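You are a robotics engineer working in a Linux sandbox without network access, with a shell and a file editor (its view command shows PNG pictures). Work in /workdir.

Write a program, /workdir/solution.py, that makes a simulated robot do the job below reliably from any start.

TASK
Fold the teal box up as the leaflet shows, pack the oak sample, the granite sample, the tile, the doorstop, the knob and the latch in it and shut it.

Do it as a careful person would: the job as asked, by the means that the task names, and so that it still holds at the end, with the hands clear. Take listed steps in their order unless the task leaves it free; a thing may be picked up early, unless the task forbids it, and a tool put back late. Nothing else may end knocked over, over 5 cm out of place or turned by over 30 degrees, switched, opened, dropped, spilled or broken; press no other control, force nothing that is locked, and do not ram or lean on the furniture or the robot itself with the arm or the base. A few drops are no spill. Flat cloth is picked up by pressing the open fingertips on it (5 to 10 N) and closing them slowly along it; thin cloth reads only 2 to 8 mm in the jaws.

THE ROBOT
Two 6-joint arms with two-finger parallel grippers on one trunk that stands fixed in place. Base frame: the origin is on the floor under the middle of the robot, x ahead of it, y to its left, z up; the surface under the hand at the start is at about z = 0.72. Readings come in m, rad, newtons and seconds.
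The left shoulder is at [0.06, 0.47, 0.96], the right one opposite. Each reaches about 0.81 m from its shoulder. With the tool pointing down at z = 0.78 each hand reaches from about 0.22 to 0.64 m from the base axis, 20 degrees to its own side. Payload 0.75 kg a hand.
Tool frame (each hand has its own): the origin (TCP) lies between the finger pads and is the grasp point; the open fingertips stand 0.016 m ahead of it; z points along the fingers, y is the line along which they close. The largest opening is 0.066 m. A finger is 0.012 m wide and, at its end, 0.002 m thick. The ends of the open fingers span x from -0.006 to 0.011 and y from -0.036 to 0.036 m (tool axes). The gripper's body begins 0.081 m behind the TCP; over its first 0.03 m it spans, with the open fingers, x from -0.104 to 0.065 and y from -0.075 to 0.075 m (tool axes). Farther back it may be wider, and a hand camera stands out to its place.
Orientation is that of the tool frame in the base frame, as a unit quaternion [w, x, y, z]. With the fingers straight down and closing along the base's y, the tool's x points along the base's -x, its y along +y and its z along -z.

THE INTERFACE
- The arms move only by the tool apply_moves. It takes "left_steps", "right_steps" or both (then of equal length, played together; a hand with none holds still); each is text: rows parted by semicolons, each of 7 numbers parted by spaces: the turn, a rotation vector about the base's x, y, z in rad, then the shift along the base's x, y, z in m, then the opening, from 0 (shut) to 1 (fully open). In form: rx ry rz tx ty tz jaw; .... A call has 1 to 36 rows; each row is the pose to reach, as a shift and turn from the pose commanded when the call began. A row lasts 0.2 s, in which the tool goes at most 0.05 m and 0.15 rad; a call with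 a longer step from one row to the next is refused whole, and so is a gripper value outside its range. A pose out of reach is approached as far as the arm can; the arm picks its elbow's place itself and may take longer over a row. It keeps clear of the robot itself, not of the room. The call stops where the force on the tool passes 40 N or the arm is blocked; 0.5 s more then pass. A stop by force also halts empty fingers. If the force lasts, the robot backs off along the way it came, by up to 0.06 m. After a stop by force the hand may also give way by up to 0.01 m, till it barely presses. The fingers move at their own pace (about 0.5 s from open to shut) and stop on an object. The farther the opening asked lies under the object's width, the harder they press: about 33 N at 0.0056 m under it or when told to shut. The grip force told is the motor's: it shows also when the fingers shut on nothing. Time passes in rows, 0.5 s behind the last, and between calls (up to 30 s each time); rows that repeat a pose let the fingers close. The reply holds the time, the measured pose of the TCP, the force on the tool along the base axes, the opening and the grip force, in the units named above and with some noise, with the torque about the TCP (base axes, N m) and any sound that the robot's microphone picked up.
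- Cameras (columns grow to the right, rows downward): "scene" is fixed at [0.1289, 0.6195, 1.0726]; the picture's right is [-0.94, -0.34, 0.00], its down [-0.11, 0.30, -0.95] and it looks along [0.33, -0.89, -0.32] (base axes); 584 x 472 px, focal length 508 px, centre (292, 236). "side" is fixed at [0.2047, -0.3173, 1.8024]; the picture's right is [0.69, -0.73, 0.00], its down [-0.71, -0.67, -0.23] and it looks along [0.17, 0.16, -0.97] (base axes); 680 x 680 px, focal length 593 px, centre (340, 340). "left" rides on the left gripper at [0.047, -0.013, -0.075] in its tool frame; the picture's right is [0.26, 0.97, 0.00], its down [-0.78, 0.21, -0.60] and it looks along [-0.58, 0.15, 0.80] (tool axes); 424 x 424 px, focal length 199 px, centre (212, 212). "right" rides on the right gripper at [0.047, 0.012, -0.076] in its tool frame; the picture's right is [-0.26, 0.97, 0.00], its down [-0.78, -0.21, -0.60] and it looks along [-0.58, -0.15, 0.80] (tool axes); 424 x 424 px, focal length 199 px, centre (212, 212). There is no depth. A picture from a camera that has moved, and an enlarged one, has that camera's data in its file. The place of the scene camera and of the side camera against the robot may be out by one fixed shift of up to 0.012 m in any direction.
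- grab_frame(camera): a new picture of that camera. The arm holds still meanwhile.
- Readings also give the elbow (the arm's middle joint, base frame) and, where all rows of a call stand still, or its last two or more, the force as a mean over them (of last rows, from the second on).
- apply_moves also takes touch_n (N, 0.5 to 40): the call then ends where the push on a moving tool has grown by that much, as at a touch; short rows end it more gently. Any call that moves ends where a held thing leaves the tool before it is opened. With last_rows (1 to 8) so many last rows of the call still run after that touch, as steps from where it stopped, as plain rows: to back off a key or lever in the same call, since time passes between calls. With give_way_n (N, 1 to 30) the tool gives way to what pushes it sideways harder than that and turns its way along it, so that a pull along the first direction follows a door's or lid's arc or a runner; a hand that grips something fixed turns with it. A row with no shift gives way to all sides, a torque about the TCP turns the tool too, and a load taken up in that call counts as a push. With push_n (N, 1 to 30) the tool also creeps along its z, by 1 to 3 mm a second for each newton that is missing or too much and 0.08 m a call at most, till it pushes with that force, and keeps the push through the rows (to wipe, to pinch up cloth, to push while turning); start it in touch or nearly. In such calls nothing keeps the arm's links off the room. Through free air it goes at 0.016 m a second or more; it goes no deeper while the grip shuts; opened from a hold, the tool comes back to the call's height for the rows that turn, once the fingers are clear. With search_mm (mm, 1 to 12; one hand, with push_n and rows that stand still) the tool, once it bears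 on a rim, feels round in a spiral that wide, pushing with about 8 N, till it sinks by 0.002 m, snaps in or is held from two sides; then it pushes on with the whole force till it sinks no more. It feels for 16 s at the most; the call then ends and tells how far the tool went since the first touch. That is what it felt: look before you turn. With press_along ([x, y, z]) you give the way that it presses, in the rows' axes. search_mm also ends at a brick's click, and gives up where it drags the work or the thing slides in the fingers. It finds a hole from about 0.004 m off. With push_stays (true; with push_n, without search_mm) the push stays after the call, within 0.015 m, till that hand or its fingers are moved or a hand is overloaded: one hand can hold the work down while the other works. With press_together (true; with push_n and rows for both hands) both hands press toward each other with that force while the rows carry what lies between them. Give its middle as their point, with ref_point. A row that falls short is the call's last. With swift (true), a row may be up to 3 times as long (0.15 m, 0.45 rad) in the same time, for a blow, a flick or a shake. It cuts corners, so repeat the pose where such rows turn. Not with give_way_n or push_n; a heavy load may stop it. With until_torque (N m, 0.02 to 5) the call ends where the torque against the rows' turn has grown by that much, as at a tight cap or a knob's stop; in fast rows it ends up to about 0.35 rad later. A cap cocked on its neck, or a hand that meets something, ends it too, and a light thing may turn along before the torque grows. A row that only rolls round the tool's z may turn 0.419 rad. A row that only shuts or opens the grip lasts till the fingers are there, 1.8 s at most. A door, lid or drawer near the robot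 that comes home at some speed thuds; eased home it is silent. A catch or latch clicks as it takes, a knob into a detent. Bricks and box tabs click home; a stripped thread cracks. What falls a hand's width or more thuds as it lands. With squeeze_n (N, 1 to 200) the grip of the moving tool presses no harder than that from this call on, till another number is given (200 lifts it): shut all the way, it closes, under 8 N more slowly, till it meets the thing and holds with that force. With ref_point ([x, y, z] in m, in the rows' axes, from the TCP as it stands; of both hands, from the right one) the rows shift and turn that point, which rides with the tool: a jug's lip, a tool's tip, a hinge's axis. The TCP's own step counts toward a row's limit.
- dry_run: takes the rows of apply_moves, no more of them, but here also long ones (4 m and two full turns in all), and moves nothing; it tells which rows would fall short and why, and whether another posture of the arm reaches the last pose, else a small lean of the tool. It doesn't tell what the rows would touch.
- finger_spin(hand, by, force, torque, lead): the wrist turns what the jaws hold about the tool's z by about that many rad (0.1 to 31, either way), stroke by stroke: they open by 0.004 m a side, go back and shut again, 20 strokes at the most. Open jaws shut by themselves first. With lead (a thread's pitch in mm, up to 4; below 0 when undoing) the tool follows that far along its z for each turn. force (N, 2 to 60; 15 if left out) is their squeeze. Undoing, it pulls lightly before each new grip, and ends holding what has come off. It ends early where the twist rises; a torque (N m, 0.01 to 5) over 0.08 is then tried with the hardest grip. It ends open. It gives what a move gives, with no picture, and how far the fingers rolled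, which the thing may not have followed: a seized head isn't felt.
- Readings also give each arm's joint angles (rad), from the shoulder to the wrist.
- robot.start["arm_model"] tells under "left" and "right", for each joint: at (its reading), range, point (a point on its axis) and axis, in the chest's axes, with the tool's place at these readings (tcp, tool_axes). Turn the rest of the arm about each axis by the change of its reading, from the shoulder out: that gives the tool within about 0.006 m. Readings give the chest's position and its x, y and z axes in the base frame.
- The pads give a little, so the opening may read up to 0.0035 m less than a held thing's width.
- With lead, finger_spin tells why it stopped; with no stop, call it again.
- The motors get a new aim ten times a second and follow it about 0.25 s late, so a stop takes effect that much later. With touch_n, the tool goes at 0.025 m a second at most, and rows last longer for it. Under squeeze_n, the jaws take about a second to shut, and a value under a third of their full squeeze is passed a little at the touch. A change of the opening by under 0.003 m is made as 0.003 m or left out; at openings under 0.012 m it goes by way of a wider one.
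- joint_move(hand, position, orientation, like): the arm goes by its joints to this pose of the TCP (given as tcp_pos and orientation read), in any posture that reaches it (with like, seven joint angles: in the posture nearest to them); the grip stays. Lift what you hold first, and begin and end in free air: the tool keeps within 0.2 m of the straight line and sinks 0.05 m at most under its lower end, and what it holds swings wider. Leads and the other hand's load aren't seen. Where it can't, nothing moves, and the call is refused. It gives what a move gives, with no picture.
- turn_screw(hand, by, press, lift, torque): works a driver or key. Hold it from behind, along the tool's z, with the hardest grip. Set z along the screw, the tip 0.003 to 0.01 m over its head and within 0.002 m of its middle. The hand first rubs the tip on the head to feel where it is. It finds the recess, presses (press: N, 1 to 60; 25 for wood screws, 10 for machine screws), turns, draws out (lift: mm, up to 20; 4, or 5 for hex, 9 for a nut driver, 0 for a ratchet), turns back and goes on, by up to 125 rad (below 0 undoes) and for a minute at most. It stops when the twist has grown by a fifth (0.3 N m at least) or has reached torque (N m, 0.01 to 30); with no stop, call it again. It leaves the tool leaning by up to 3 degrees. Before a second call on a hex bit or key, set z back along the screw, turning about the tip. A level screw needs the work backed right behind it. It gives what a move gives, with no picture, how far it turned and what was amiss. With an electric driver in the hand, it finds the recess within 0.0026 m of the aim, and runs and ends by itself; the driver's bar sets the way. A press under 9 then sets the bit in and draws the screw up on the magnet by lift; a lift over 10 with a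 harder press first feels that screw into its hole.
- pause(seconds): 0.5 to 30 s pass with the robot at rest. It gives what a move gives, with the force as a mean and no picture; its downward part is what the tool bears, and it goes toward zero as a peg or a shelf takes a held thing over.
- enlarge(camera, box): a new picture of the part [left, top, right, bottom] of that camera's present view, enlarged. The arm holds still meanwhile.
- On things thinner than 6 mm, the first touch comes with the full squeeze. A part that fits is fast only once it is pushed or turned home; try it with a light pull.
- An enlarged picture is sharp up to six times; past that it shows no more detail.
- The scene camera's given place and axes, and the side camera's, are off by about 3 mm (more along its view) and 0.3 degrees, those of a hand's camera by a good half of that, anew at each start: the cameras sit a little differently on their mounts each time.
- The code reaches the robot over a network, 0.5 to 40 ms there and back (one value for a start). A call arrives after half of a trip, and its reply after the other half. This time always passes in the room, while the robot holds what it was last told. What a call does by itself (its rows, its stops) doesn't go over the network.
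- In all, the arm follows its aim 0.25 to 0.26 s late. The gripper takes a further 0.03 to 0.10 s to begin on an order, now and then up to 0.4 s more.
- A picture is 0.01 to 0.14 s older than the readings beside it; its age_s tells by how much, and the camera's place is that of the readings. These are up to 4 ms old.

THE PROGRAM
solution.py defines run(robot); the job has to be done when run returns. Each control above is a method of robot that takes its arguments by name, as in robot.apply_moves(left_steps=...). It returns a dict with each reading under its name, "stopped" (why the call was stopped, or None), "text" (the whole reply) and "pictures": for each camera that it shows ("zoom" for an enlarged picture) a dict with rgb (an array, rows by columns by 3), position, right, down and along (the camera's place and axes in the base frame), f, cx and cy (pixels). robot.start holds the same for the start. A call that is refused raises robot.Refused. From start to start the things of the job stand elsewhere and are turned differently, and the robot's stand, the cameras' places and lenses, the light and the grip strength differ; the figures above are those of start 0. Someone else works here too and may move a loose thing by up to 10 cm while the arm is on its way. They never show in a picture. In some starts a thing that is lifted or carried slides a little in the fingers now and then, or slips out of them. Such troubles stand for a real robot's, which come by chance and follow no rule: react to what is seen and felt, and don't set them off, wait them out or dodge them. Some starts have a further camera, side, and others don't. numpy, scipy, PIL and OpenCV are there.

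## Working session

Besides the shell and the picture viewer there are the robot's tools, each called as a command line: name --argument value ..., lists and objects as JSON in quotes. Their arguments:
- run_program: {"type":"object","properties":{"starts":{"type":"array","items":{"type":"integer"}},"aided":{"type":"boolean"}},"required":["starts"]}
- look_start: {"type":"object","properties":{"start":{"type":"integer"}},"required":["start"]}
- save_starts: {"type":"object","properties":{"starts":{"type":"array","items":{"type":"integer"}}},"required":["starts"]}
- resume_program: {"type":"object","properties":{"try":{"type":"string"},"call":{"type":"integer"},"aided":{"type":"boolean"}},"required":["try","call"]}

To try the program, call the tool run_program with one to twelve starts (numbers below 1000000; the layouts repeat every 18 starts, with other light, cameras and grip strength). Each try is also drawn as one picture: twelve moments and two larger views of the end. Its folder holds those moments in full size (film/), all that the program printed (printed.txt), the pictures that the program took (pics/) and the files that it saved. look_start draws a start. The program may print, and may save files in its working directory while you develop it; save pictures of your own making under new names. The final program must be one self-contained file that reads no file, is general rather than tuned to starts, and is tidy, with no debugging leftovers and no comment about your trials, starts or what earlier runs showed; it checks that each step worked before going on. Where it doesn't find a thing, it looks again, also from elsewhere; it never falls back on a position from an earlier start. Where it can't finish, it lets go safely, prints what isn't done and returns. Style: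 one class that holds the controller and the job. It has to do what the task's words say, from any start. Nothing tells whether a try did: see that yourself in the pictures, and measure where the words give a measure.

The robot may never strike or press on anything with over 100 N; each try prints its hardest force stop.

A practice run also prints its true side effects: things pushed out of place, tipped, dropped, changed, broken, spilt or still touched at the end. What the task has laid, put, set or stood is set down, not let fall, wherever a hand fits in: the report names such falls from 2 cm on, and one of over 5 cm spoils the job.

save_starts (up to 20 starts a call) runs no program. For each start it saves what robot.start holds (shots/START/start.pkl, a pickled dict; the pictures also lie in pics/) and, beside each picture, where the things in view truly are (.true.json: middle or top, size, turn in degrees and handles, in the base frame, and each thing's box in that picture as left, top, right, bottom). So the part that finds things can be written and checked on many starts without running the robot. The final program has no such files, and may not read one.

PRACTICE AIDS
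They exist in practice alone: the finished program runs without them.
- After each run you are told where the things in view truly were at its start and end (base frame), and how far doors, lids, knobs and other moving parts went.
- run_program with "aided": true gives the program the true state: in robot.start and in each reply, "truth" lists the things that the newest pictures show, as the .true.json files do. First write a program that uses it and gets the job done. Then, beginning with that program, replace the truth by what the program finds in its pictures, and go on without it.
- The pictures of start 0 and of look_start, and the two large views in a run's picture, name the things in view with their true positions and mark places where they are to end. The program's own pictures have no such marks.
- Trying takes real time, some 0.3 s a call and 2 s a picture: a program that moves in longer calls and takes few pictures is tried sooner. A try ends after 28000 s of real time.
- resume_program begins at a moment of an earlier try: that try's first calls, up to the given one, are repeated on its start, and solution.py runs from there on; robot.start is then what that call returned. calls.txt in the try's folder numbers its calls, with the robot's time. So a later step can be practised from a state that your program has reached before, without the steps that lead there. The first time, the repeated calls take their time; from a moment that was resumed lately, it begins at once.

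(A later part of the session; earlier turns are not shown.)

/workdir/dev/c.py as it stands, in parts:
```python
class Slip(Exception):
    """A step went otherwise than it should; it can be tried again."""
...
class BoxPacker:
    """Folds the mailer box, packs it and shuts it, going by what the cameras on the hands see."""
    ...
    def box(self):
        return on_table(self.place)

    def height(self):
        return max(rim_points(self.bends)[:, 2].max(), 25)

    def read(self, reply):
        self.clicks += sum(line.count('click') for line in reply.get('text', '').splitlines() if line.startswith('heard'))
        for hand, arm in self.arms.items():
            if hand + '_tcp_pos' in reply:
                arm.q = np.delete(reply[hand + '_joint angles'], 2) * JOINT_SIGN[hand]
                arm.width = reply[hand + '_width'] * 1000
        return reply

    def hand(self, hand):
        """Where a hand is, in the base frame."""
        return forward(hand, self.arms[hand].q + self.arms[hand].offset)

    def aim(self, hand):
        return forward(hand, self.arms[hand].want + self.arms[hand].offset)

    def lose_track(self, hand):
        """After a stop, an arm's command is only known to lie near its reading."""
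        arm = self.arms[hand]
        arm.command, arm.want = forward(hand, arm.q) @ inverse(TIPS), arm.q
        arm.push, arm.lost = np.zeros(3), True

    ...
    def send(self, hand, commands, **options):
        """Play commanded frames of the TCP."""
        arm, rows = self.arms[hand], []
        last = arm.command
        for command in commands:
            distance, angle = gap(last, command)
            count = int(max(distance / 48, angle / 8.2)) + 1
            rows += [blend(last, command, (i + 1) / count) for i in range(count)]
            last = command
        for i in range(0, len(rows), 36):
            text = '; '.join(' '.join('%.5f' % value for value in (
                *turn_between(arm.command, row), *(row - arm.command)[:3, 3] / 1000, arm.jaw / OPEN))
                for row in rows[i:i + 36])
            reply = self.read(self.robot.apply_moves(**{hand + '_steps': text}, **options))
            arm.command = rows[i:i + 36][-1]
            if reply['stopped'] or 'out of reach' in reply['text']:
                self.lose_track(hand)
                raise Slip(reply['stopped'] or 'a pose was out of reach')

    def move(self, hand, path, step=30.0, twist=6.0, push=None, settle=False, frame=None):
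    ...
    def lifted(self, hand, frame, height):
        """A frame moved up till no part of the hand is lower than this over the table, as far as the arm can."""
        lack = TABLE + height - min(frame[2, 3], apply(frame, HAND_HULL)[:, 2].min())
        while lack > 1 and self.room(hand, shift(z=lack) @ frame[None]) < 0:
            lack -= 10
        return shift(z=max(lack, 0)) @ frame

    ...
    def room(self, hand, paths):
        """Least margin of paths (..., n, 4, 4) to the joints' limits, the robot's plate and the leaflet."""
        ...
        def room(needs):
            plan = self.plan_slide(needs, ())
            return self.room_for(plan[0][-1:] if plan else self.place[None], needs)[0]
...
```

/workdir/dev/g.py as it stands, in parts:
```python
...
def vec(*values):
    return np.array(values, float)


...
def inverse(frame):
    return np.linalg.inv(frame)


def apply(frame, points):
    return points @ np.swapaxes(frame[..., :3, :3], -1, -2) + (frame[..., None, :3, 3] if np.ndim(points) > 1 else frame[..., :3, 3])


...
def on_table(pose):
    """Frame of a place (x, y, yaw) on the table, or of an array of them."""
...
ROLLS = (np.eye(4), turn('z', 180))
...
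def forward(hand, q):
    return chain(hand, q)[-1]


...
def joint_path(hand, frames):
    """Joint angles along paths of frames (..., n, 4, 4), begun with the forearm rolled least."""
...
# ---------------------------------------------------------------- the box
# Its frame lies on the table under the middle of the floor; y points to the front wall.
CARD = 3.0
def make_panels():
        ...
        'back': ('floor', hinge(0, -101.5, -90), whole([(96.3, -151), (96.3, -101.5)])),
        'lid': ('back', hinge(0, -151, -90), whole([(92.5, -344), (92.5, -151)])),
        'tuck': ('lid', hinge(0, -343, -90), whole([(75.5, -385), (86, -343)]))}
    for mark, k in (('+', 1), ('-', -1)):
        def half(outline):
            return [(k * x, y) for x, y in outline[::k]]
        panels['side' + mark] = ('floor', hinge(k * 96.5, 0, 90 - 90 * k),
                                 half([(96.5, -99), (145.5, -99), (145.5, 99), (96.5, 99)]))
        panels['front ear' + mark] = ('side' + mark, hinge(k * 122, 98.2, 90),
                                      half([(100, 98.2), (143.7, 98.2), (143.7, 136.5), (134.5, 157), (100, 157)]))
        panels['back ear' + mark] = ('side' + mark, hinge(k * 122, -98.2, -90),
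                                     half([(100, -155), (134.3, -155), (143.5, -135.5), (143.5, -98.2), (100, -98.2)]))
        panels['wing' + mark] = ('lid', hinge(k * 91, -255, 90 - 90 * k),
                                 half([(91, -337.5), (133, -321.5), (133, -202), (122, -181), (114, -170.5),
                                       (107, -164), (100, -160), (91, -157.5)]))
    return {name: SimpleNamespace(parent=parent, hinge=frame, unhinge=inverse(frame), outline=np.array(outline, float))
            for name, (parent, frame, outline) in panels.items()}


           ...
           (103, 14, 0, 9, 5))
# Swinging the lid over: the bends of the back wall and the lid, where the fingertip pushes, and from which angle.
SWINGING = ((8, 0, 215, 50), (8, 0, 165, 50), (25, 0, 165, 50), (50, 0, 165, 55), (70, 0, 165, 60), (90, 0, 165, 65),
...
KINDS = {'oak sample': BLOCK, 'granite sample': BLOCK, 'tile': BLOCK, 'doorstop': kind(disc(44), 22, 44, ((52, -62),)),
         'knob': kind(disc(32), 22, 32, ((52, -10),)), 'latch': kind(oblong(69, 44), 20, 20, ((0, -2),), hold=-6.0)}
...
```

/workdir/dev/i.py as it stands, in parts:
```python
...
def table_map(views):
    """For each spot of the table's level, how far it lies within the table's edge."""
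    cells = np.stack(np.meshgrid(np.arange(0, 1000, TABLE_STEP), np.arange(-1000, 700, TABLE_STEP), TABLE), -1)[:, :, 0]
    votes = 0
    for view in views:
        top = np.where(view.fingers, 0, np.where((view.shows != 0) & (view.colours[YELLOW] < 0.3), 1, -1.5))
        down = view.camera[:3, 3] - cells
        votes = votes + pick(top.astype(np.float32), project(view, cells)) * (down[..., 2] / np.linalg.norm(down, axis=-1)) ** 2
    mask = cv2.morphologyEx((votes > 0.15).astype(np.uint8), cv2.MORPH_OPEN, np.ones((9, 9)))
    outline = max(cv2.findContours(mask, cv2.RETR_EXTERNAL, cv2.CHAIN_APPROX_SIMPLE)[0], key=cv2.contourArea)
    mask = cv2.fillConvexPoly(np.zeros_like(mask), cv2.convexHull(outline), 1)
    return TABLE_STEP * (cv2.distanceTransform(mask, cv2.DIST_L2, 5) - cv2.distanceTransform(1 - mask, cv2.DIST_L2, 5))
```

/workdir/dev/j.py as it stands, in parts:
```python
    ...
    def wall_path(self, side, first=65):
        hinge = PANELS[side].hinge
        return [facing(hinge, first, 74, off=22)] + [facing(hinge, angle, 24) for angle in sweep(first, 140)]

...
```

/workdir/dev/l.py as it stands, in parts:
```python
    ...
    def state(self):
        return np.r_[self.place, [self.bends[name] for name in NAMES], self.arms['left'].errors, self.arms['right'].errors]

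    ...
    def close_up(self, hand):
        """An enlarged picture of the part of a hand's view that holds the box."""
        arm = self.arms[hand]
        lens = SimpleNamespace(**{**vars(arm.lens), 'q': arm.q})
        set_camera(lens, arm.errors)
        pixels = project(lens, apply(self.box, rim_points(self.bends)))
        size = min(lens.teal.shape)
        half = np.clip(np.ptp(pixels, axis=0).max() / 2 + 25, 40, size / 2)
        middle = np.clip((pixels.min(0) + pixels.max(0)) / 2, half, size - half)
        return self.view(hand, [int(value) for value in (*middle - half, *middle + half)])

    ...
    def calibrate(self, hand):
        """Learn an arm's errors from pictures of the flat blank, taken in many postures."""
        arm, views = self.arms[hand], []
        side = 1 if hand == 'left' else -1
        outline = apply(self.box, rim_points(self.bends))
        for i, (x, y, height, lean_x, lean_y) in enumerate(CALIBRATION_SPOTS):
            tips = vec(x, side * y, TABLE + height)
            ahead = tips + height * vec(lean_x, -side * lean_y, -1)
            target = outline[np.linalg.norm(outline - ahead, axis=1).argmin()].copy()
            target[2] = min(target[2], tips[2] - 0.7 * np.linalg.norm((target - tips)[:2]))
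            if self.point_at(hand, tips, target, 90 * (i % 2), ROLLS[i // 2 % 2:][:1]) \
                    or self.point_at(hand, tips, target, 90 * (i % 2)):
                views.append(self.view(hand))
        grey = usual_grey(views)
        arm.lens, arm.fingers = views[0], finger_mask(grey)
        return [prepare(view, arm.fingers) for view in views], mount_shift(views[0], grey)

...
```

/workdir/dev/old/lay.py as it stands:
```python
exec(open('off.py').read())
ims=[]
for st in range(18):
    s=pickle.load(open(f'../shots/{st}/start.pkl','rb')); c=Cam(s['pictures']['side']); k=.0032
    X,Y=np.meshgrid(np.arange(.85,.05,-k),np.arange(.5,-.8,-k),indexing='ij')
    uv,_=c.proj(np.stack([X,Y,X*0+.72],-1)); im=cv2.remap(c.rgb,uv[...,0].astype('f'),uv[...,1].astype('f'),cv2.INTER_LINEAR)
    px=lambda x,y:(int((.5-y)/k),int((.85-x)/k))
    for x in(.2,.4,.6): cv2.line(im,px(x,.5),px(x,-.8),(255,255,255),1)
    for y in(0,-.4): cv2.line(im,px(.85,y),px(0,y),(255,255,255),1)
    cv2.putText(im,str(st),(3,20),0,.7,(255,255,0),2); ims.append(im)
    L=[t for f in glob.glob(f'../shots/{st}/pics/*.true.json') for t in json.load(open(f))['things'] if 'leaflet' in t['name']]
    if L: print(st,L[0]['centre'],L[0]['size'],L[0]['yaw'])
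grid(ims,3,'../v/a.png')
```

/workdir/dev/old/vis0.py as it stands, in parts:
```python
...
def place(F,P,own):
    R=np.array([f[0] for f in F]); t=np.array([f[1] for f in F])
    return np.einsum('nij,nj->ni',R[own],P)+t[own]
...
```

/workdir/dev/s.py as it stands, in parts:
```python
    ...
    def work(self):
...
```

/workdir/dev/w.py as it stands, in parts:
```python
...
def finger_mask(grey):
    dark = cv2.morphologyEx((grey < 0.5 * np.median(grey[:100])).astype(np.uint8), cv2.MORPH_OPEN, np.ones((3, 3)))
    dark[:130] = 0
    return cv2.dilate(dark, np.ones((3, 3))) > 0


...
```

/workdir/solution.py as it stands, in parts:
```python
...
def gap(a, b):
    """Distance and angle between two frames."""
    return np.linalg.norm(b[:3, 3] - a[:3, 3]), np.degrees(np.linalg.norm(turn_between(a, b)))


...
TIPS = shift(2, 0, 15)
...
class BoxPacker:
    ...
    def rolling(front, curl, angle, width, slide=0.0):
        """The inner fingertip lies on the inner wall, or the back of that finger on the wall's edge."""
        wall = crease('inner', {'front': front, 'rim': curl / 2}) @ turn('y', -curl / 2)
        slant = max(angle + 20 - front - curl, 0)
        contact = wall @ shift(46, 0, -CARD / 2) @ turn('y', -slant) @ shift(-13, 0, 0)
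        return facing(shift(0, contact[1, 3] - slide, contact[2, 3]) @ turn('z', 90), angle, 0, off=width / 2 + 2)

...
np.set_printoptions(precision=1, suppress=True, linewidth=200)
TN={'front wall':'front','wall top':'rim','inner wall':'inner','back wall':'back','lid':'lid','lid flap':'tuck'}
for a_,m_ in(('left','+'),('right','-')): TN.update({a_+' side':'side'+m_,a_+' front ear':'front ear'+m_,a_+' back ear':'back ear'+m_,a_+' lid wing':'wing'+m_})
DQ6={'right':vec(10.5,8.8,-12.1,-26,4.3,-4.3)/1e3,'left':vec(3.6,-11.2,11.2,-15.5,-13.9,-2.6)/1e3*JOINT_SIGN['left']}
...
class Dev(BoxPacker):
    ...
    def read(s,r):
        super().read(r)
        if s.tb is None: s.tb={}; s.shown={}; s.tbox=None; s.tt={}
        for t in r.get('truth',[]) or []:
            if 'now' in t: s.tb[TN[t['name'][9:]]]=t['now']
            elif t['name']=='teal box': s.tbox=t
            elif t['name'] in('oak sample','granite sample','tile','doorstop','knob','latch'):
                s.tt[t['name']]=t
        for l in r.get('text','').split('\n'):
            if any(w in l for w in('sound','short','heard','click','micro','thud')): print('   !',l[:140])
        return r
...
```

View /tmp/a.png

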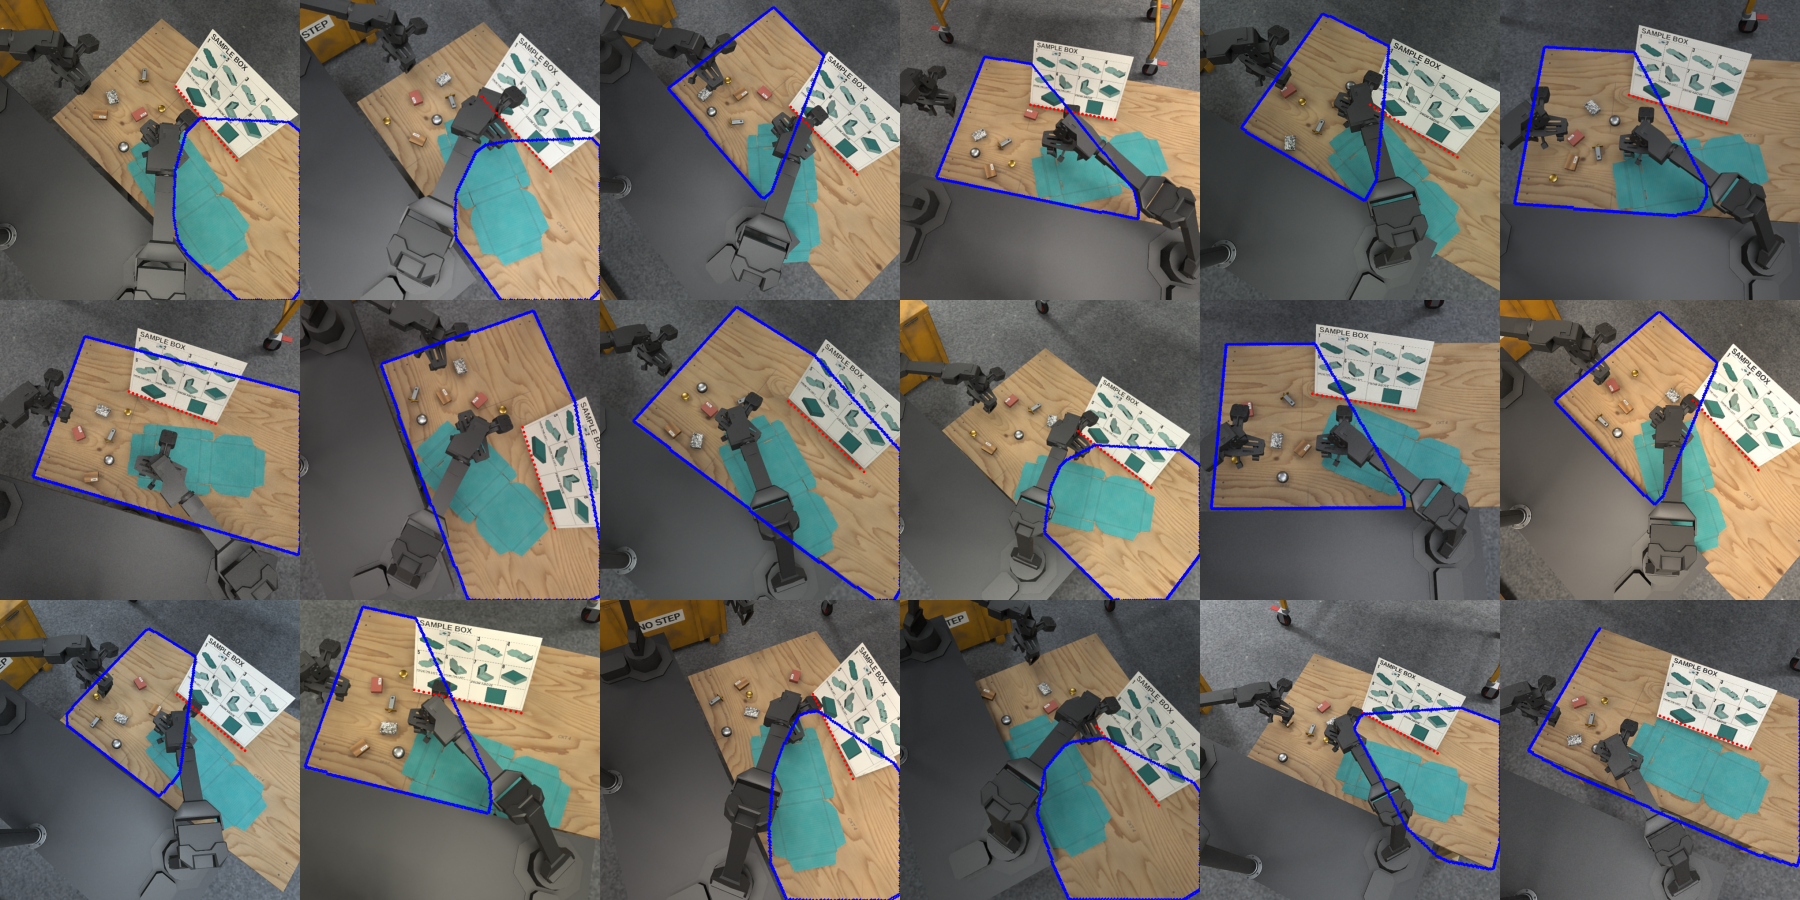

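```bash
cd /workdir/dev
python3 - <<'EOF'
i=open('i.py').read()
i=i.replace('''    outline = max(cv2.findContours(mask, cv2.RETR_EXTERNAL, cv2.CHAIN_APPROX_SIMPLE)[0], key=cv2.contourArea)
''','''    parts = cv2.findContours(mask, cv2.RETR_EXTERNAL, cv2.CHAIN_APPROX_SIMPLE)[0]
    outline = np.concatenate([part for part in parts if cv2.contourArea(part) > 0.2 * max(map(cv2.contourArea, parts))])
''')
open('i.py','w').write(i)
EOF
python3 lay.py >/dev/null; export OMP_NUM_THREADS=1 OPENBLAS_NUM_THREADS=1; (python3 fake.py 0 1 2 3 4 5 6 7 8 > /tmp/f1 2>&1 &  python3 fake.py 9 10 11 12 13 14 15 16 17 >/tmp/f2 2>&1; wait); cat /tmp/f1 /tmp/f2 | grep -v "^The box" | cut -c1-700
```

```text
0 ['tip_Ef+', 'raisSf+[ 390 -300 -16]', 'stanSs+', 'tip_Ef-[ 410 -320  0]', 'raisSf-[ 460 -360 -16]', 'stanSs-', 'turnEf-[ 410 -300  16]', 'turnEf+', 'starF', 'raisF', 'curlI', 'rollI[ 350 -180  0]', 'lockF[ 350 -200  8]', 'starB', 'doo:r l20/20 k0', 'kno:r l20/20 k0', 'til:r l20/20 k14', 'oak:l l0/0 k0', 'pack[340 -40  8]', 'gra:l l0/0 k0'] FAIL pack () no hand can take the latch room 99 [340. -40.   8.]
1 ['tip_Eb-', 'raisSb-[ 460 -320  -8]', 'stanSs-', 'tip_Eb+', 'raisSb+[ 410 -320 -40]', 'stanSs+', 'turnEf-[ 400 -340  24]', 'turnEf+[ 370 -340  8]', 'starF', 'raisF', 'curlI'] FAIL roll_in () there is no room for the left hand room -45 [ 370. -340.    8.]
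2 tip_Eb+ raisSb+[ 310 -340  -8] stanSs+ tip_Eb-[ 390 -360  0] raisSb-[ 440 -460  0]!6 stanSs- turnEf-[ 360 -320  8]!6 turnEf+ starF[ 360 -340  0] raisF curlI rollI[ 420 -160 -32]!1 lockF[ 380 -260 -40] starB lat:r l0/0 k0 doo:r l20/20 k0 kno:r l30/30 k0 oak:r l20/20 k0 til:r l20/20 k0 gra:l l10/10 k0 pack[340 -40  8] bendWw+[ 400 -200  0] bendWw- bendT swinL tuckI | calls 402 rows 2960 11s
3 tip_Eb- raisSb-[ 450 -200  0] stanSs- tip_Eb+[ 410 -220  0] raisSb+[ 390 -220 -16] stanSs+ turnEf-[ 390 -220  0] turnEf+[ 380 -240  0] starF raisF[ 380 -280  16] curlI rollI[ 360 -100 -16] lockF starB gra:l l0/0 k0 lat:l l30/30 k0 kno:l l10/10 k0 pack[360 -20  8] doo:l l20/20 k0 oak:l l0/0 k0 til:l l10/10 k14 bendWw+ bendWw- bendT swinL[360 -80 24] tuckI | calls 400 rows 2745 9s
4 tip_Eb+ raisSb+[ 310 -340  -8] stanSs+ tip_Eb-[ 390 -440  0] raisSb-[ 410 -460  0]!6 stanSs-!-6{'r4'} turnEf-[ 360 -280  0]!6 turnEf+ starF raisF[ 330 -320  0] curlI rollI[ 320 -180  0]!7{'l6', 'l4'} lockF starB lat:r l0/0 k0 kno:r l30/30 k0 doo:r l30/30 k0 til:l l20/20 k0 gra:r l10/10 k0 oak:r l30/20 k-14 pack[340 -40  8] bendWw+[ 390 -220  0] bendWw- bendT swinL tuckI | calls 394 rows 2850 8s
5 tip_Eb+ raisSb+[ 340 -160  -8] stanSs+ tip_Eb-[ 380 -160  0] raisSb-[ 460 -200 -16] stanSs- turnEf-[ 410 -160  -8] turnEf+[ 350 -200 -16] starF[ 350 -240  0] raisF[ 360 -280  16] curlI rollI[ 360 -100 -16] lockF starB oak:l l0/0 k0 lat:l l30/30 k0 kno:l l10/10 k0 pack[360 -20  8] doo:l l20/20 k0 til:l l0/0 k0 gra:l l20/20 k-26 bendWw+ bendWw- bendT swinL[340 -80 24] tuckI | calls 414 rows 2934 9s
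6 tip_Ef- raisSf-[ 460 -280  24] stanSs- tip_Ef+ raisSf+[ 390 -280  -8] stanSs+ turnEf-[ 390 -240  0] turnEf+ starF raisF[ 380 -280  16] curlI rollI[ 360 -100 -16] lockF starB gra:l l0/0 k0 doo:r l30/30 k0 lat:l l30/30 k0 kno:l l20/20 k0 pack[360 -20  8] til:l l0/0 k0 oak:l l10/10 k0 bendWw+ bendWw- bendT swinL[360 -80 24] tuckI | calls 384 rows 2730 7s
7 tip_Ef+ raisSf+[ 360 -240  0] stanSs+ tip_Ef-[ 410 -240  8] raisSf-[ 460 -360 -16] stanSs- turnEf-[ 410 -260  8] turnEf+ starF raisF[ 370 -280  16] curlI rollI[ 370 -140  24]{'l6', 'l4'} lockF starB doo:r l20/20 k0 lat:l l30/30 k0 kno:r l40/40 k0 oak:l l20/20 k0 gra:l l20/20 k0 til:r l30/20 k0 pack[370 -20 16] bendWw+[370 -20  8] bendWw- bendT swinL[370 -80 24] tuckI | calls 403 rows 2887 8s
8 tip_Eb+ raisSb+ stanSs+ tip_Ef-{'r4'} raisSf-[ 450 -440  0] stanSs-{'r6', 'r4'} turnEf-[ 390 -240  0] turnEf+ starF raisF[ 350 -300  8] curlI rollI[ 330 -120 -16] lockF starB gra:l l0/0 k0 lat:l l30/30 k0 kno:l l10/10 k0 pack[340 -20  0] doo:l l20/20 k0 til:l l0/0 k0 oak:l l10/10 k0 bendWw+[ 400 -120  0] bendWw- bendT swinL[ 380 -140  0] tuckI | calls 386 rows 2776 6s
9 tip_Ef+ raisSf+[ 380 -280  -8] stanSs+ tip_Ef-[ 420 -300  0] raisSf-[ 460 -360 -16] stanSs- turnEf-[ 410 -300  16] turnEf+ starF raisF curlI rollI[ 330 -160  16]{'l6', 'l4'} lockF starB oak:r l0/0 k0 doo:r l20/20 k0 kno:r l30/30 k0 til:l l20/20 k0 gra:r l30/20 k0 lat:l l40/30 k-14 pack[360 -20 16] bendWw+[360 -20  8] bendWw- bendT swinL[360 -80 24] tuckI | calls 392 rows 2816 7s
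10 ['tip_Eb+', 'raisSb+[ 390 -260 -32]', 'stanSs+', 'tip_Ef-[ 390 -260 -40]', 'raisSf-[ 450 -460  0]', 'stanSs-', 'turnEf-[ 400 -280  8]', 'turnEf+', 'starF', 'raisF[ 390 -320  8]', 'curlI', "rollI[ 330 -160  16]{'l6', 'l4'}", 'lockF', 'starB', 'doo:r l20/20 k0', 'oak:l l20/20 k0', 'gra:l l0/0 k0', 'pack[340 -40  8]', 'kno:l l10/10 k0', 'til:l l10/10 k0'] FAIL pack () no hand can take the latch room 99 [340. -40.   8.]
11 tip_Ef+ raisSf+ stanSs+ tip_Ef-[ 370 -240 -32] raisSf-[ 460 -360 -16] stanSs- turnEf-[ 390 -240  0] turnEf+ starF raisF[ 350 -300  8] curlI rollI[ 330 -160  16]{'l6', 'l4'} lockF starB lat:r l10/10 k0 doo:r l20/20 k0 oak:l l20/20 k0 kno:l l10/10 k0 pack[360 -20 16] til:l l0/0 k0 gra:r l30/20 k-26 bendWw+[350 -20  8] bendWw- bendT swinL[350 -80 24] tuckI | calls 393 rows 2796 8s
12 tip_Eb- raisSb-[ 450 -280  -8] stanSs- tip_Eb+[ 410 -280 -16] raisSb+ stanSs+ turnEf-[ 380 -260  0] turnEf+ starF raisF[ 350 -300  8] curlI rollI[ 330 -160  16]{'l6', 'l4'} lockF starB doo:r l20/20 k0 gra:l l20/20 k0 oak:r l30/20 k0 lat:l l20/30 k0 kno:l l10/10 k0 pack[360 -20 16] til:l l30/20 k26 bendWw+[400 20  0] bendWw- bendT swinL[ 370 -100  16] tuckI | calls 392 rows 2711 7s
13 tip_Eb+ raisSb+ stanSs+ tip_Eb-[ 380 -160  0] raisSb-[ 450 -200  0] stanSs- turnEf-[ 440 -180  0] turnEf+[ 390 -240  8] starF raisF[ 380 -280  16] curlI rollI[ 350 -100 -16] lockF starB oak:l l0/0 k0 doo:r l20/20 k0 lat:l l30/30 k0 kno:l l30/30 k0 gra:l l0/0 k0 pack[350 -20  8] til:l l10/10 k0 bendWw+ bendWw- bendT swinL[350 -80 24] tuckI | calls 394 rows 2857 8s
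14 tip_Eb- raisSb-[ 460 -200 -16] stanSs- tip_Eb+[ 430 -220 -24] raisSb+[ 410 -220 -24] stanSs+ turnEf-[ 410 -220  0] turnEf+[ 380 -240  0] starF raisF[ 380 -280  16] curlI rollI[ 360 -100 -16] lockF starB oak:l l0/0 k0 doo:r l20/20 k0 lat:l l30/30 k0 kno:l l0/0 k0 pack[410 60 -16] gra:l l10/10 k0 til:l l40/20 k-26 bendWw+[410 60  0] bendWw- bendT swinL[360 -60 32] tuckI | calls 409 rows 2807 9s
15 tip_Ef+ raisSf+[ 290 -260  0] stanSs+ tip_Ef-[ 330 -440 -56] raisSf-[ 370 -460 -56] stanSs- turnEf-[ 350 -320  8] turnEf+[ 330 -320  0] starF[ 340 -320  0] raisF curlI rollI[ 310 -160  8] lockF starB lat:r l0/0 k0 doo:r l20/20 k0 til:r l0/0 k0 kno:r l40/40 k0 gra:l l20/20 k0 pack[340 -40 16] oak:l l20/20 k14 pack[360 -20 16] bendWw+[350 -40  8] bendWw- bendT swinL[ 340 -100  8] tuckI | calls 418 rows 2920 10s
16 tip_Eb- raisSb-[ 460 -260  -8] stanSs- tip_Eb+[ 430 -260 -16] raisSb+[ 420 -260 -24] stanSs+ turnEf-[ 390 -240  0] turnEf+ starF raisF[ 350 -300  8] curlI rollI[ 330 -160  16]{'l6', 'l4'} lockF starB kno:r l10/10 k0 doo:r l30/30 k0 oak:l l20/20 k0 lat:l l0/0 k0 pack[340 -40 16] til:l l20/10 k0 gra:l l20/20 k0 pack[360 -20 16] bendWw+[350 -20  8] bendWw- bendT swinL[350 -80 24] tuckI | calls 415 rows 3064 8s
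17 tip_Ef- raisSf-[ 490 -380  8] stanSs- tip_Ef+ raisSf+[ 430 -380 -24] stanSs+ turnEf-[ 430 -300  16] turnEf+ starF raisF curlI rollI[ 370 -180  0]!3 lockF[ 390 -200  0] starB oak:r l0/0 k0 doo:r l20/20 k0 gra:l l0/0 k0 pack[380  0  0] til:l l0/0 k0 lat:l l0/0 k0 kno:l l30/30 k0 bendWw+ bendWw- bendT swinL[ 400 -140  8] tuckI | calls 383 rows 2759 9s
```

```bash
cd /workdir/dev
cat > dv.py <<'EOF'


import pickle,base64,zlib,time,traceback,builtins
np.set_printoptions(precision=1, suppress=True, linewidth=200)
TN={'front wall':'front','wall top':'rim','inner wall':'inner','back wall':'back','lid':'lid','lid flap':'tuck'}
for a_,m_ in(('left','+'),('right','-')): TN.update({a_+' side':'side'+m_,a_+' front ear':'front ear'+m_,a_+' back ear':'back ear'+m_,a_+' lid wing':'wing'+m_})
def short(n): return n.replace('front e','fe').replace('back e','be').replace('ar','').replace('side','s').replace('wing','w')
def S(a,k=0): return ' '.join(('%.'+str(k)+'f')%x for x in np.ravel(a)).replace('-0 ','0 ')
FULL=open('full.txt','w')
def log(*a): builtins.print(*a,file=FULL,flush=True)
def print(*a): builtins.print(*a); log(*a)
class Counting:
    def __init__(s,r,n): s.r=r; s.n=n; s.start=r.start; s.Refused=r.Refused
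    def __getattr__(s,k):
        def f(**kw):
            out=getattr(s.r,k)(**kw); s.n+=1; return out
        return f
class Dev(BoxPacker):
    tb=None; rec=[]; stop_at=None; line=''
    def read(s,r):
        super().read(r)
        if s.tb is None: s.tb={}; s.shown={}; s.tbox=None; s.tt={}
        for t in r.get('truth',[]) or []:
            if 'now' in t: s.tb[TN[t['name'][9:]]]=t['now']
            elif t['name']=='teal box': s.tbox=t
            elif t['name'] in KINDS: s.tt[t['name']]=t
        for l in r.get('text','').split('\n'):
            if l.startswith('heard'): log('   !',l[:100]); s.line+=' <'+l[7:30]+'>'
        if r.get('stopped'): log('   STOP',r['stopped'])
        s.t=r.get('t',0)
        return r
    def tplace(s): t=s.tbox; return vec(t['centre'][0]*1e3,t['centre'][1]*1e3,t['yaw']%360-180) if t else s.place
    def tthing(s,n): t=s.tt[n]; return vec(t['centre'][0]*1e3,t['centre'][1]*1e3,t.get('yaw',0))
    def changed(s):
        ch={short(n):v for n,v in s.tb.items() if abs(v-s.shown.get(n,0))>1.5}; s.shown.update({n:v for n,v in s.tb.items() if short(n) in ch})
        return ' '.join('%s %.0f'%x for x in ch.items())
    def wrong(s,k=4): return ' '.join('%s %.0f/%.0f'%(short(n),s.bends[n],v) for n,v in s.tb.items() if abs(v-s.bends[n])>k)
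    def note(s,text,hand):
        a=s.arms[hand]; B=inverse(s.box); e=(B@s.hand(hand)-B@s.aim(hand))[:3,3]; d=B[:3,:3]@np.r_[(s.tplace()-s.place)[:2],0]
        log(f"    {s.robot.n} {hand[0]} {text} w{a.width:.1f} e[{S(e)}] box[{S([d[0],d[1],s.tplace()[2]-s.place[2],s.tbox['tilt'] if s.tbox else 0])}]",s.changed())
    def move(s,hand,*a,**k):
        try: super().move(hand,*a,**k)
        finally: s.note('move',hand)
    def jaws(s,hand,width,*a,**k):
        w=super().jaws(hand,width,*a,**k); s.note('jaws %d'%width,hand)
        if width==0: s.line+=' w%.1f'%w
        return w
    def wait(s,t): super().wait(t); s.note('wait','right')
    def view(s,hand,part=None):
        v=super().view(hand,part); s.rec.append(dict(n=s.robot.n,hand=hand,q=v.q,zoom=part is not None,state=s.state(),tb=dict(s.tb),tplace=s.tplace(),tt={n:s.tthing(n) for n in s.tt},by=traceback.extract_stack()[-2].name)); return v
    def glance(s,hand,*names):
        p=s.place.copy()
        try: super().glance(hand,*names)
        finally: log('   %d glance by[%s] err[%s]'%(s.robot.n,S(s.place-p,1),S(s.place-s.tplace(),1)),s.wrong(2.5))
    def spot(s,hand,name):
        p=s.things[name].copy(); r=super().spot(hand,name)
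        e=r-s.tthing(name) if name in s.tt else r*0; e[2]=(e[2]+90)%180-90
        log('   %d spot %s by[%s] err[%s]'%(s.robot.n,name,S(r-p,1),S(e,1))); s.line+=' %s:%s[%s]'%(name[:4],hand[0],S(e[:2 if KINDS[name].round else 3])); return r
    def survey(s,expected=None):
        p=s.place.copy(); MATCH.clear(); s.rec.append(dict(survey=expected,state=s.state()))
        try: super().survey(expected)
        finally:
            e=s.place-s.tplace(); log('   %d survey at[%s] by[%s] err[%s] agree[%s]'%(s.robot.n,S(s.place),S(s.place-p),S(e,1),S(MATCH,2)),s.wrong(2.5))
            if not expected: s.line+=' >[%s]'%S(s.place)
            if np.abs(e).max()>3 or s.wrong(7) or len(MATCH)>1: s.line+=' (%d err[%s] %s a[%s])'%(s.robot.n,S(e),s.wrong(7),S(MATCH,2))
    def look_for_things(s,*a):
        try: return super().look_for_things(*a)
        finally:
            out=[]
            for n,p in s.things.items():
                e=p-s.tthing(n) if n in s.tt else p*0; e[2]=(e[2]+90)%180-90; out.append('%s[%s]'%(n[:4],S(e[:2 if KINDS[n].round else 3])))
            s.line+=' things '+' '.join(out)
    def get_ready(s):
        if STATE:
            s.__dict__.update(pickle.loads(zlib.decompress(base64.b64decode(STATE)))); s.robot.n=s.calls; s.rec=[]; return
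        super().get_ready()
        print(s.robot.n,'ready [%s] err[%s] leaflet[%s]'%(S(s.place),S(s.place-s.tplace(),1),S(s.leaflet[:2,3])),s.line)
    def perform(s,action,args,bends):
        s.calls=s.robot.n; s.line=''; before=dict(s.tb or s.bends); est=dict(s.bends)
        keep={k:v for k,v in s.__dict__.items() if k not in('robot','rec')}
        open('state_%d.txt'%s.calls,'wb').write(base64.b64encode(zlib.compress(pickle.dumps(keep))))
        name=action.__name__+' '+','.join(map(short,args))
        if s.stop_at and action.__name__ in s.stop_at: raise SystemExit
        log('==',s.calls,name)
        try: super().perform(action,args,bends)
        finally:
            now=s.tb or s.bends
            print(s.calls,name+s.line,'|',' '.join('%s %.0f'%(short(n),v) for n,v in now.items() if abs(v-before.get(n,0))>3))
MATCH=[]; match0=match
def match(*a):
    r=match0(*a); MATCH.append(r.agreement); return r
def run(robot):
    b=Dev(Counting(robot,0)); b.stop_at=STOP
    try: b.work()
    except SystemExit: pass
    finally:
        pickle.dump(dict(rec=b.rec,fingers={h:getattr(a,'fingers',None) for h,a in b.arms.items()}),open('log.pkl','wb'))
        print('END calls',b.robot.n,'t %.0f cpu %.0f'%(b.t,time.process_time()),{n[:4]:S(apply(inverse(on_table(b.tplace())),vec(*b.tthing(n)[:2],b.tt[n]['centre'][2]*1e3))) for n in b.tt if n in b.packed})
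EOF
cat > mk <<'EOF'
#!/bin/bash
# mk final | mk dev [stop-steps] [run-number call]
cd /workdir/dev; CORE="g.py v.py w.py i.py c.py l.py j.py p.py s.py"
if [ "$1" = final ]; then cat $CORE r.py > ../solution.py
else cat $CORE dv.py > ../solution.py; echo "STOP='$2'" >> ../solution.py
  if [ -n "$3" ]; then echo "STATE='$(cat $(ls -d ../runs/$3* | head -1)/state_$4.txt)'" >> ../solution.py; else echo "STATE=None" >> ../solution.py; fi
fi
python3 -m py_compile ../solution.py
EOF
python3 - <<'EOF'
l=open('l.py').read()
l=l.replace("lens = SimpleNamespace(**{**vars(arm.lens), 'q': arm.q})","lens = SimpleNamespace(hand=hand, q=arm.q, **arm.lens)")
l=l.replace("size = min(lens.teal.shape)","size = min(arm.fingers.shape)")
l=l.replace("arm.lens, arm.fingers = views[0], finger_mask(grey)","arm.lens, arm.fingers = dict(mount=views[0].mount, f=views[0].f, centre=views[0].centre), finger_mask(grey)")
open('l.py','w').write(l)
EOF
./mk dev
```

```text
(no output)
```

run_program --starts '[6]' --aided true

```text
start 6: the program ran to its end; ended at 324 s after 174 calls; force stops 0; side effects: none; picture: runs/045_start6/film.png
truly, at the start (base frame, m): teal box middle [0.447, -0.156, 0.721], turned -170.0 degrees; oak sample middle [0.268, 0.173, 0.729], turned -67.0 degrees; teal box inside top [0.447, -0.158, 0.723], turned -170.0 degrees; granite sample middle [0.565, 0.218, 0.729], turned -100.0 degrees; tile middle [0.437, 0.289, 0.729], turned 39.0 degrees; doorstop middle [0.36, 0.123, 0.731], turned -65.0 degrees; knob middle [0.588, 0.107, 0.731], turned -72.0 degrees; latch middle [0.464, 0.148, 0.73], turned 172.0 degrees; teal box right front ear middle [0.306, -0.051, 0.721], turned to -0.0 degrees (shut 90.0, open 0.0); teal box right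 side middle [0.327, -0.177, 0.721], turned to 0.0 degrees (shut 90.0, open 0.0); teal box front wall middle [0.425, -0.032, 0.721], turned to -0.0 degrees (shut 90.0, open 0.0); teal box wall top middle [0.421, -0.004, 0.721], turned to -0.0 degrees (shut 90.0, open 0.0); teal box inner wall middle [0.416, 0.023, 0.721], turned to 0.0 degrees (shut 90.0, open 0.0); teal box right back ear middle [0.349, -0.301, 0.721], turned to 0.0 degrees (shut 90.0, open 0.0); teal box back wall middle [0.468, -0.281, 0.721], turned to -0.0 degrees (shut 90.0, open 0.0); teal box left front ear middle [0.544, -0.01, 0.721], turned to -0.0 degrees (shut 90.0, open 0.0)
truly, at the end (base frame, m): teal box middle [0.467, -0.33, 0.722], turned -164.0 degrees; oak sample middle [0.268, 0.173, 0.729], turned -67.0 degrees; teal box inside top [0.467, -0.331, 0.723], turned -164.0 degrees; granite sample middle [0.565, 0.218, 0.729], turned -100.0 degrees; tile middle [0.437, 0.289, 0.729], turned 39.0 degrees; doorstop middle [0.36, 0.123, 0.731], turned -65.0 degrees; knob middle [0.588, 0.107, 0.731], turned -72.0 degrees; latch middle [0.464, 0.148, 0.73], turned 172.0 degrees; teal box right side middle [0.352, -0.362, 0.732], turned to 24.1 degrees (shut 90.0, open 0.0); teal box right back ear middle [0.387, -0.483, 0.732], turned to 0.3 degrees (shut 90.0, open 0.0); teal box right front ear middle [0.322, -0.24, 0.74], turned to 18.6 degrees (shut 90.0, open 0.0); teal box back wall middle [0.501, -0.451, 0.721], turned to -0.0 degrees (shut 90.0, open 0.0); teal box right lid wing middle [0.428, -0.601, 0.722], turned to 0.0 degrees (shut 90.0, open 0.0); teal box front wall middle [0.432, -0.208, 0.722], turned to 0.0 degrees (shut 90.0, open 0.0); teal box wall top middle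 [0.425, -0.181, 0.722], turned to 0.1 degrees (shut 90.0, open 0.0); teal box lid middle [0.535, -0.567, 0.721], turned to 0.0 degrees (shut 90.0, open 0.0)
truly, parts that move: teal box right front ear turns from 90 (shut) to 0 (open) degrees: -0 at the start, -0 to 50.4 on the way, 18.6 at the end; teal box right side turns from 90 (shut) to 0 (open) degrees: 0 at the start, -0.1 to 54.3 on the way, 24.1 at the end; teal box front wall turns from 90 (shut) to 0 (open) degrees: -0 at the start, -0 to 0.1 on the way, 0 at the end; teal box wall top turns from 90 (shut) to 0 (open) degrees: -0 at the start, -0 to 0.1 on the way, 0.1 at the end; teal box inner wall turns from 90 (shut) to 0 (open) degrees: 0 at the start, 0 to 0 on the way, -0 at the end; teal box right back ear turns from 90 (shut) to 0 (open) degrees: 0 at the start, 0 to 0.3 on the way, 0.3 at the end; teal box back wall turns from 90 (shut) to 0 (open) degrees: -0 at the start, -0.1 to -0 on the way, -0 at the end; teal box left front ear turns from 90 (shut) to 0 (open) degrees: -0 at the start, -0 to 47.6 on the way, 20.8 at the end
45 ready [445 -155 10] err[-1.6 1.2 -0.2] leaflet[664 -75]  things oak [0 1 1] gran[1 2 0] tile[-2 0 -0] door[-2 0] knob[0 1] latc[-1 0 0]
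45 tip_ear fe- w57.5 | fe- 21
65 raise_side fe- w42.4 >[462 -321 16] w42.4 | s- 24
stand side did not work: a pose was out of reach
95 stand_side s- things oak [2 3 2] gran[1 2 1] tile[-2 0 1] door[1 1] knob[0 1] latc[1 1 1] | 
stand side did not work: a pose was out of reach
109 stand_side s- things oak [2 4 1] gran[3 2 0] tile[-1 1 1] door[1 1] knob[2 1] latc[1 1 0] | 
stand side did not work: a pose was out of reach
124 stand_side s- (130 err[0 -1 0] s- 82/24 a[]) | 
looking did not work: a pose was out of reach
tip ear did not work: a pose was out of reach
131 tip_ear fe+ w57.5 (151 err[-1 -1 -0]  a[0.84 0.84 0.84 0.98]) things oak [2 4 2] gran[2 2 1] tile[-1 1 1] door[1 2] knob[1 1] latc[2 2 0] | fe+ 21
stand side did not work: a pose was out of reach
158 stand_side s- (166 err[-1 3 -0]  a[0.98]) things oak [2 3 2] gran[1 2 1] tile[-2 1 1] door[1 1] knob[0 1] latc[1 1 1] | 
Not done (stand side keeps failing): the box is neither folded up nor shut; not packed: oak sample, granite sample, tile, doorstop, knob, latch.
END calls 174 t 324 cpu 21 {}
```

```bash
cd /workdir; cut -c1-200 runs/045_start6/full.txt | head -70; ls runs/045_start6 runs/045_start6/pics | head -40
```

```text
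45 ready [445 -155 10] err[-1.6 1.2 -0.2] leaflet[664 -75]  things oak [0 1 1] gran[1 2 0] tile[-2 0 -0] door[-2 0] knob[0 1] latc[-1 0 0]
== 45 tip_ear fe-
    47 r move w65.9 e[-3 1 -0] box[1 -1 0 0] 
   48 glance by[-0.3 -2.0 -0.0] err[-1.9 -0.8 -0.2] 
    51 r move w65.9 e[1 -1 -1] box[2 0 0 0] 
    52 r move w64.8 e[0 -2 1] box[2 -1 0 0] 
    53 r jaws 0 w57.5 e[0 2 1] box[2 -1 0 0] 
    54 r move w57.2 e[-1 3 1] box[1 -1 0 0] fe- 6
    55 r move w57.2 e[-2 1 1] box[2 -1 1 0] fe- 15
    56 r move w57.2 e[-1 0 2] box[2 -1 1 0] fe- 32
    57 r move w57.0 e[-2 -2 1] box[2 -1 1 0] fe- 50
    58 r jaws 65 w63.2 e[-2 -1 3] box[2 -1 1 0] fe- 21
    59 r move w64.8 e[-1 1 2] box[1 -2 1 0] 
    60 r move w65.9 e[1 0 -1] box[0 -3 1 0] 
    61 r move w65.9 e[1 -1 -1] box[0 -3 1 0] 
   65 survey at[446 -160 11] by[1 -4 1] err[0.1 -0.5 -0.0] agree[0.97] 
45 tip_ear fe- w57.5 | fe- 21
== 65 raise_side fe-
    67 r move w62.1 e[0 -2 -1] box[0 1 0 0] 
   68 glance by[-0.7 0.7 0.1] err[-0.6 0.2 0.1] 
    70 r move w62.1 e[1 1 -0] box[1 0 0 0] 
    71 r jaws 0 w42.4 e[0 3 -0] box[1 0 0 0] 
    72 r move w42.4 e[0 0 1] box[-15 -162 5 1] 
    73 r move w42.4 e[0 -1 1] box[2 -4 0 0] 
    74 r jaws 56 w56.4 e[0 -1 1] box[2 -4 0 0] 
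    75 r move w56.4 e[1 -3 2] box[2 -4 0 0] 
    76 r move w56.4 e[1 -3 2] box[2 -4 0 0] 
   80 survey at[462 -321 16] by[2 -1 -0] err[-0.6 2.2 -0.0] agree[0.98] 
    82 r move w62.1 e[2 1 2] box[0 -2 0 0] 
   83 glance by[0.1 -1.1 0.1] err[-0.5 1.1 0.1] 
    86 r move w62.1 e[-1 0 -0] box[0 -1 0 0] 
    87 r jaws 0 w42.4 e[-3 -1 -2] box[-1 -2 0 0] 
    88 r move w42.4 e[0 0 -1] box[2 -2 0 0] s- 54
    89 r move w42.4 e[2 1 -0] box[3 -1 0 0] fe- 19 s- 24
    90 r jaws 56 w56.4 e[3 2 1] box[4 -1 -1 0] 
    91 r move w56.4 e[1 0 -0] box[4 -1 -1 0] 
    92 r move w56.4 e[0 -1 -1] box[4 -1 -1 0] 
   95 survey at[466 -320 15] by[4 2 -1] err[-0.8 1.7 0.3] agree[0.98] 
65 raise_side fe- w42.4 >[462 -321 16] w42.4 | s- 24
== 95 stand_side s-
    97 r move w28.9 e[0 0 0] box[0 -2 0 0] 
stand side did not work: a pose was out of reach
    98 r move w28.9 e[-1 1 -0] box[0 -2 0 0] 
   102 survey at[467 -322 15] by[1 -2 0] err[-0.1 -0.1 0.4] agree[0.99] 
95 stand_side s- things oak [2 3 2] gran[1 2 1] tile[-2 0 1] door[1 1] knob[0 1] latc[1 1 1] | 
== 109 stand_side s-
    111 r move w28.9 e[0 0 0] box[0 0 0 0] 
stand side did not work: a pose was out of reach
    112 r move w28.9 e[0 2 0] box[0 0 0 0] 
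   117 survey at[467 -323 15] by[0 -1 -0] err[-0.3 -1.3 0.4] agree[0.99] be- 3/0
109 stand_side s- things oak [2 4 1] gran[3 2 0] tile[-1 1 1] door[1 1] knob[2 1] latc[1 1 0] | 
== 124 stand_side s-
    126 r move w28.9 e[0 0 0] box[1 1 0 0] 
stand side did not work: a pose was out of reach
    127 r move w28.9 e[0 0 -2] box[1 1 0 0] 
   130 survey at[467 -323 15] by[0 0 0] err[-0.3 -1.3 0.4] agree[] s- 82/24 be- 3/0
124 stand_side s- (130 err[0 -1 0] s- 82/24 a[]) | 
looking did not work: a pose was out of reach
    131 r move w65.9 e[4 1 2] box[1 1 0 0] 
== 131 tip_ear fe+
    134 r move w65.9 e[-3 2 -4] box[1 1 0 0] 
   135 glance by[-1.4 2.9 -0.0] err[-1.7 1.6 0.3] s- 82/24 be- 3/0
    138 r move w65.9 e[-3 -2 -2] box[1 -2 0 0] 
    139 r move w65.6 e[0 0 2] box[1 -2 0 0] 
    140 r jaws 0 w57.5 e[0 2 1] box[1 -1 0 0] 
    141 r move w57.2 e[-1 5 1] box[0 -2 1 0] fe+ 5
    142 r move w57.2 e[-2 4 1] box[1 -3 1 0] fe+ 13
    143 r move w57.0 e[-2 4 2] box[1 -4 1 0] fe+ 30
    144 r move w57.0 e[-2 3 1] box[1 -4 1 0] fe+ 48
tip ear did not work: a pose was out of reach
runs/045_start6:
calls.txt
film
film.png
full.txt
log.pkl
pics
printed.txt
solution.py
state_109.txt
state_124.txt
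state_131.txt
state_158.txt
state_45.txt
state_65.txt
state_95.txt

runs/045_start6/pics:
000_left.json
000_left.png
000_right.json
000_right.png
000_scene.json
000_scene.png
000_side.json
000_side.png
005_right.json
005_right.png
008_right.json
008_right.png
010_right.json
010_right.png
013_right.json
013_right.png
015_right.json
015_right.png
020_right.json
020_right.png
022_right.json
022_right.png
```

```bash
cd /workdir/dev
python3 - <<'EOF'
d=open('dv.py').read()
d=d.replace("        if r.get('stopped'): log('   STOP',r['stopped'])\n","""        if r.get('stopped'): log('   STOP',r['stopped'])
        if 'out of reach' in r.get('text',''): log('   REACH',[l[:200] for l in r['text'].split('\\n') if 'reach' in l],{h:S(a.q,2)+' want '+S(a.want,2) for h,a in s.arms.items()})
""")
open('dv.py','w').write(d)
EOF
python3 - <<'EOF'
import base64,zlib,pickle
exec(open('/workdir/dev/o.py').read()); exec(''.join(open(f).read() for f in 'c.py l.py j.py p.py s.py'.split()))
st=pickle.loads(zlib.decompress(base64.b64decode(open('../runs/045_start6/state_95.txt').read())))
b=BoxPacker.__new__(BoxPacker); b.__dict__.update(st)
np.set_printoptions(precision=2)
print(b.arms['right'].q)
p=b.box@np.array(b.wall_path('side-'))
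for r in ROLLS: print(b.room('right',p@r)); print(joint_path('right',p@r)[[0,1,4,-1]]); print(joint_path('right',b.lifted('right',p[0]@r,b.height()+45)[None]))
EOF
sed -n 93,99p ../runs/045_start6/calls.txt
```

```text
[ 0.25  0.08  1.46  0.    1.52 -0.02]
24.205661497902874
[[ 0.47  0.09  2.67  1.   -0.1  -2.39]
 [ 0.43  0.32  2.53  0.46 -0.16 -1.87]
 [ 0.38  0.43  2.11  0.01  0.66 -1.47]
 [ 0.34  1.02  1.23  0.06  1.76 -1.51]]
[[ 0.47 -0.01  2.67 -1.    0.1  -0.4 ]]
26.18117992846146
[[ 0.45  0.09  2.68  0.93 -0.1   0.81]
 [ 0.42  0.32  2.53  0.41 -0.16  1.3 ]
 [ 0.37  0.43  2.11  0.01  0.66  1.66]
 [ 0.33  1.02  1.24  0.05  1.75  1.62]]
[[ 0.45 -0.01  2.67 -0.97  0.09  2.7 ]]
93 179.8 s apply_moves
94 179.8 s grab_frame
95 179.8 s enlarge
96 185.8 s apply_moves
97 186.6 s apply_moves
98 187.9 s apply_moves
99 188.7 s joint_move
```

```bash
cd /workdir/dev; grep -rh "out of reach" ../runs/0*/printed.txt | cut -c1-260 | sort | uniq -c | sort -rn | head -8
python3 - <<'EOF'
c=open('c.py').read()
c=c.replace('''            if reply['stopped'] or 'out of reach' in reply['text']:
                self.lose_track(hand)
                raise Slip(reply['stopped'] or 'a pose was out of reach')
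''','''            if reply['stopped'] or gap(forward(hand, arm.q), arm.command @ TIPS)[0] > 45:
                self.lose_track(hand)
                raise Slip(reply['stopped'] or 'a pose was out of reach')
''')
open('c.py','w').write(c)
EOF
./mk dev "" 045 95
```

```text
      4 stand side did not work: a pose was out of reach
      1 tip ear did not work: a pose was out of reach
      1 looking did not work: a pose was out of reach
      1    ! right hand out of reach, approached as far as the arm can: row 16 (row 16: joint 2 at its end (1 is at the shoulder); short by 0.003 m and 0
      1    ! right hand out of reach, approached as far as the arm can: row 1 (row 1: the arm would meet the other arm; short by 0.043 m and 0.0 rad)
      1    ! right hand out of reach, approached as far as the arm can: row 1 (row 1: the arm would meet the other arm; short by 0.038 m and 0.035 rad)
      1    ! left hand out of reach, approached as far as the arm can: row 3 (row 3: the arm would meet the other arm; short by 0.029 m and 0.017 rad)
      1    ! left hand out of reach, approached as far as the arm can: row 12 (row 12: the arm would meet the other arm; short by 0.016 m and 0.017 rad)
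```

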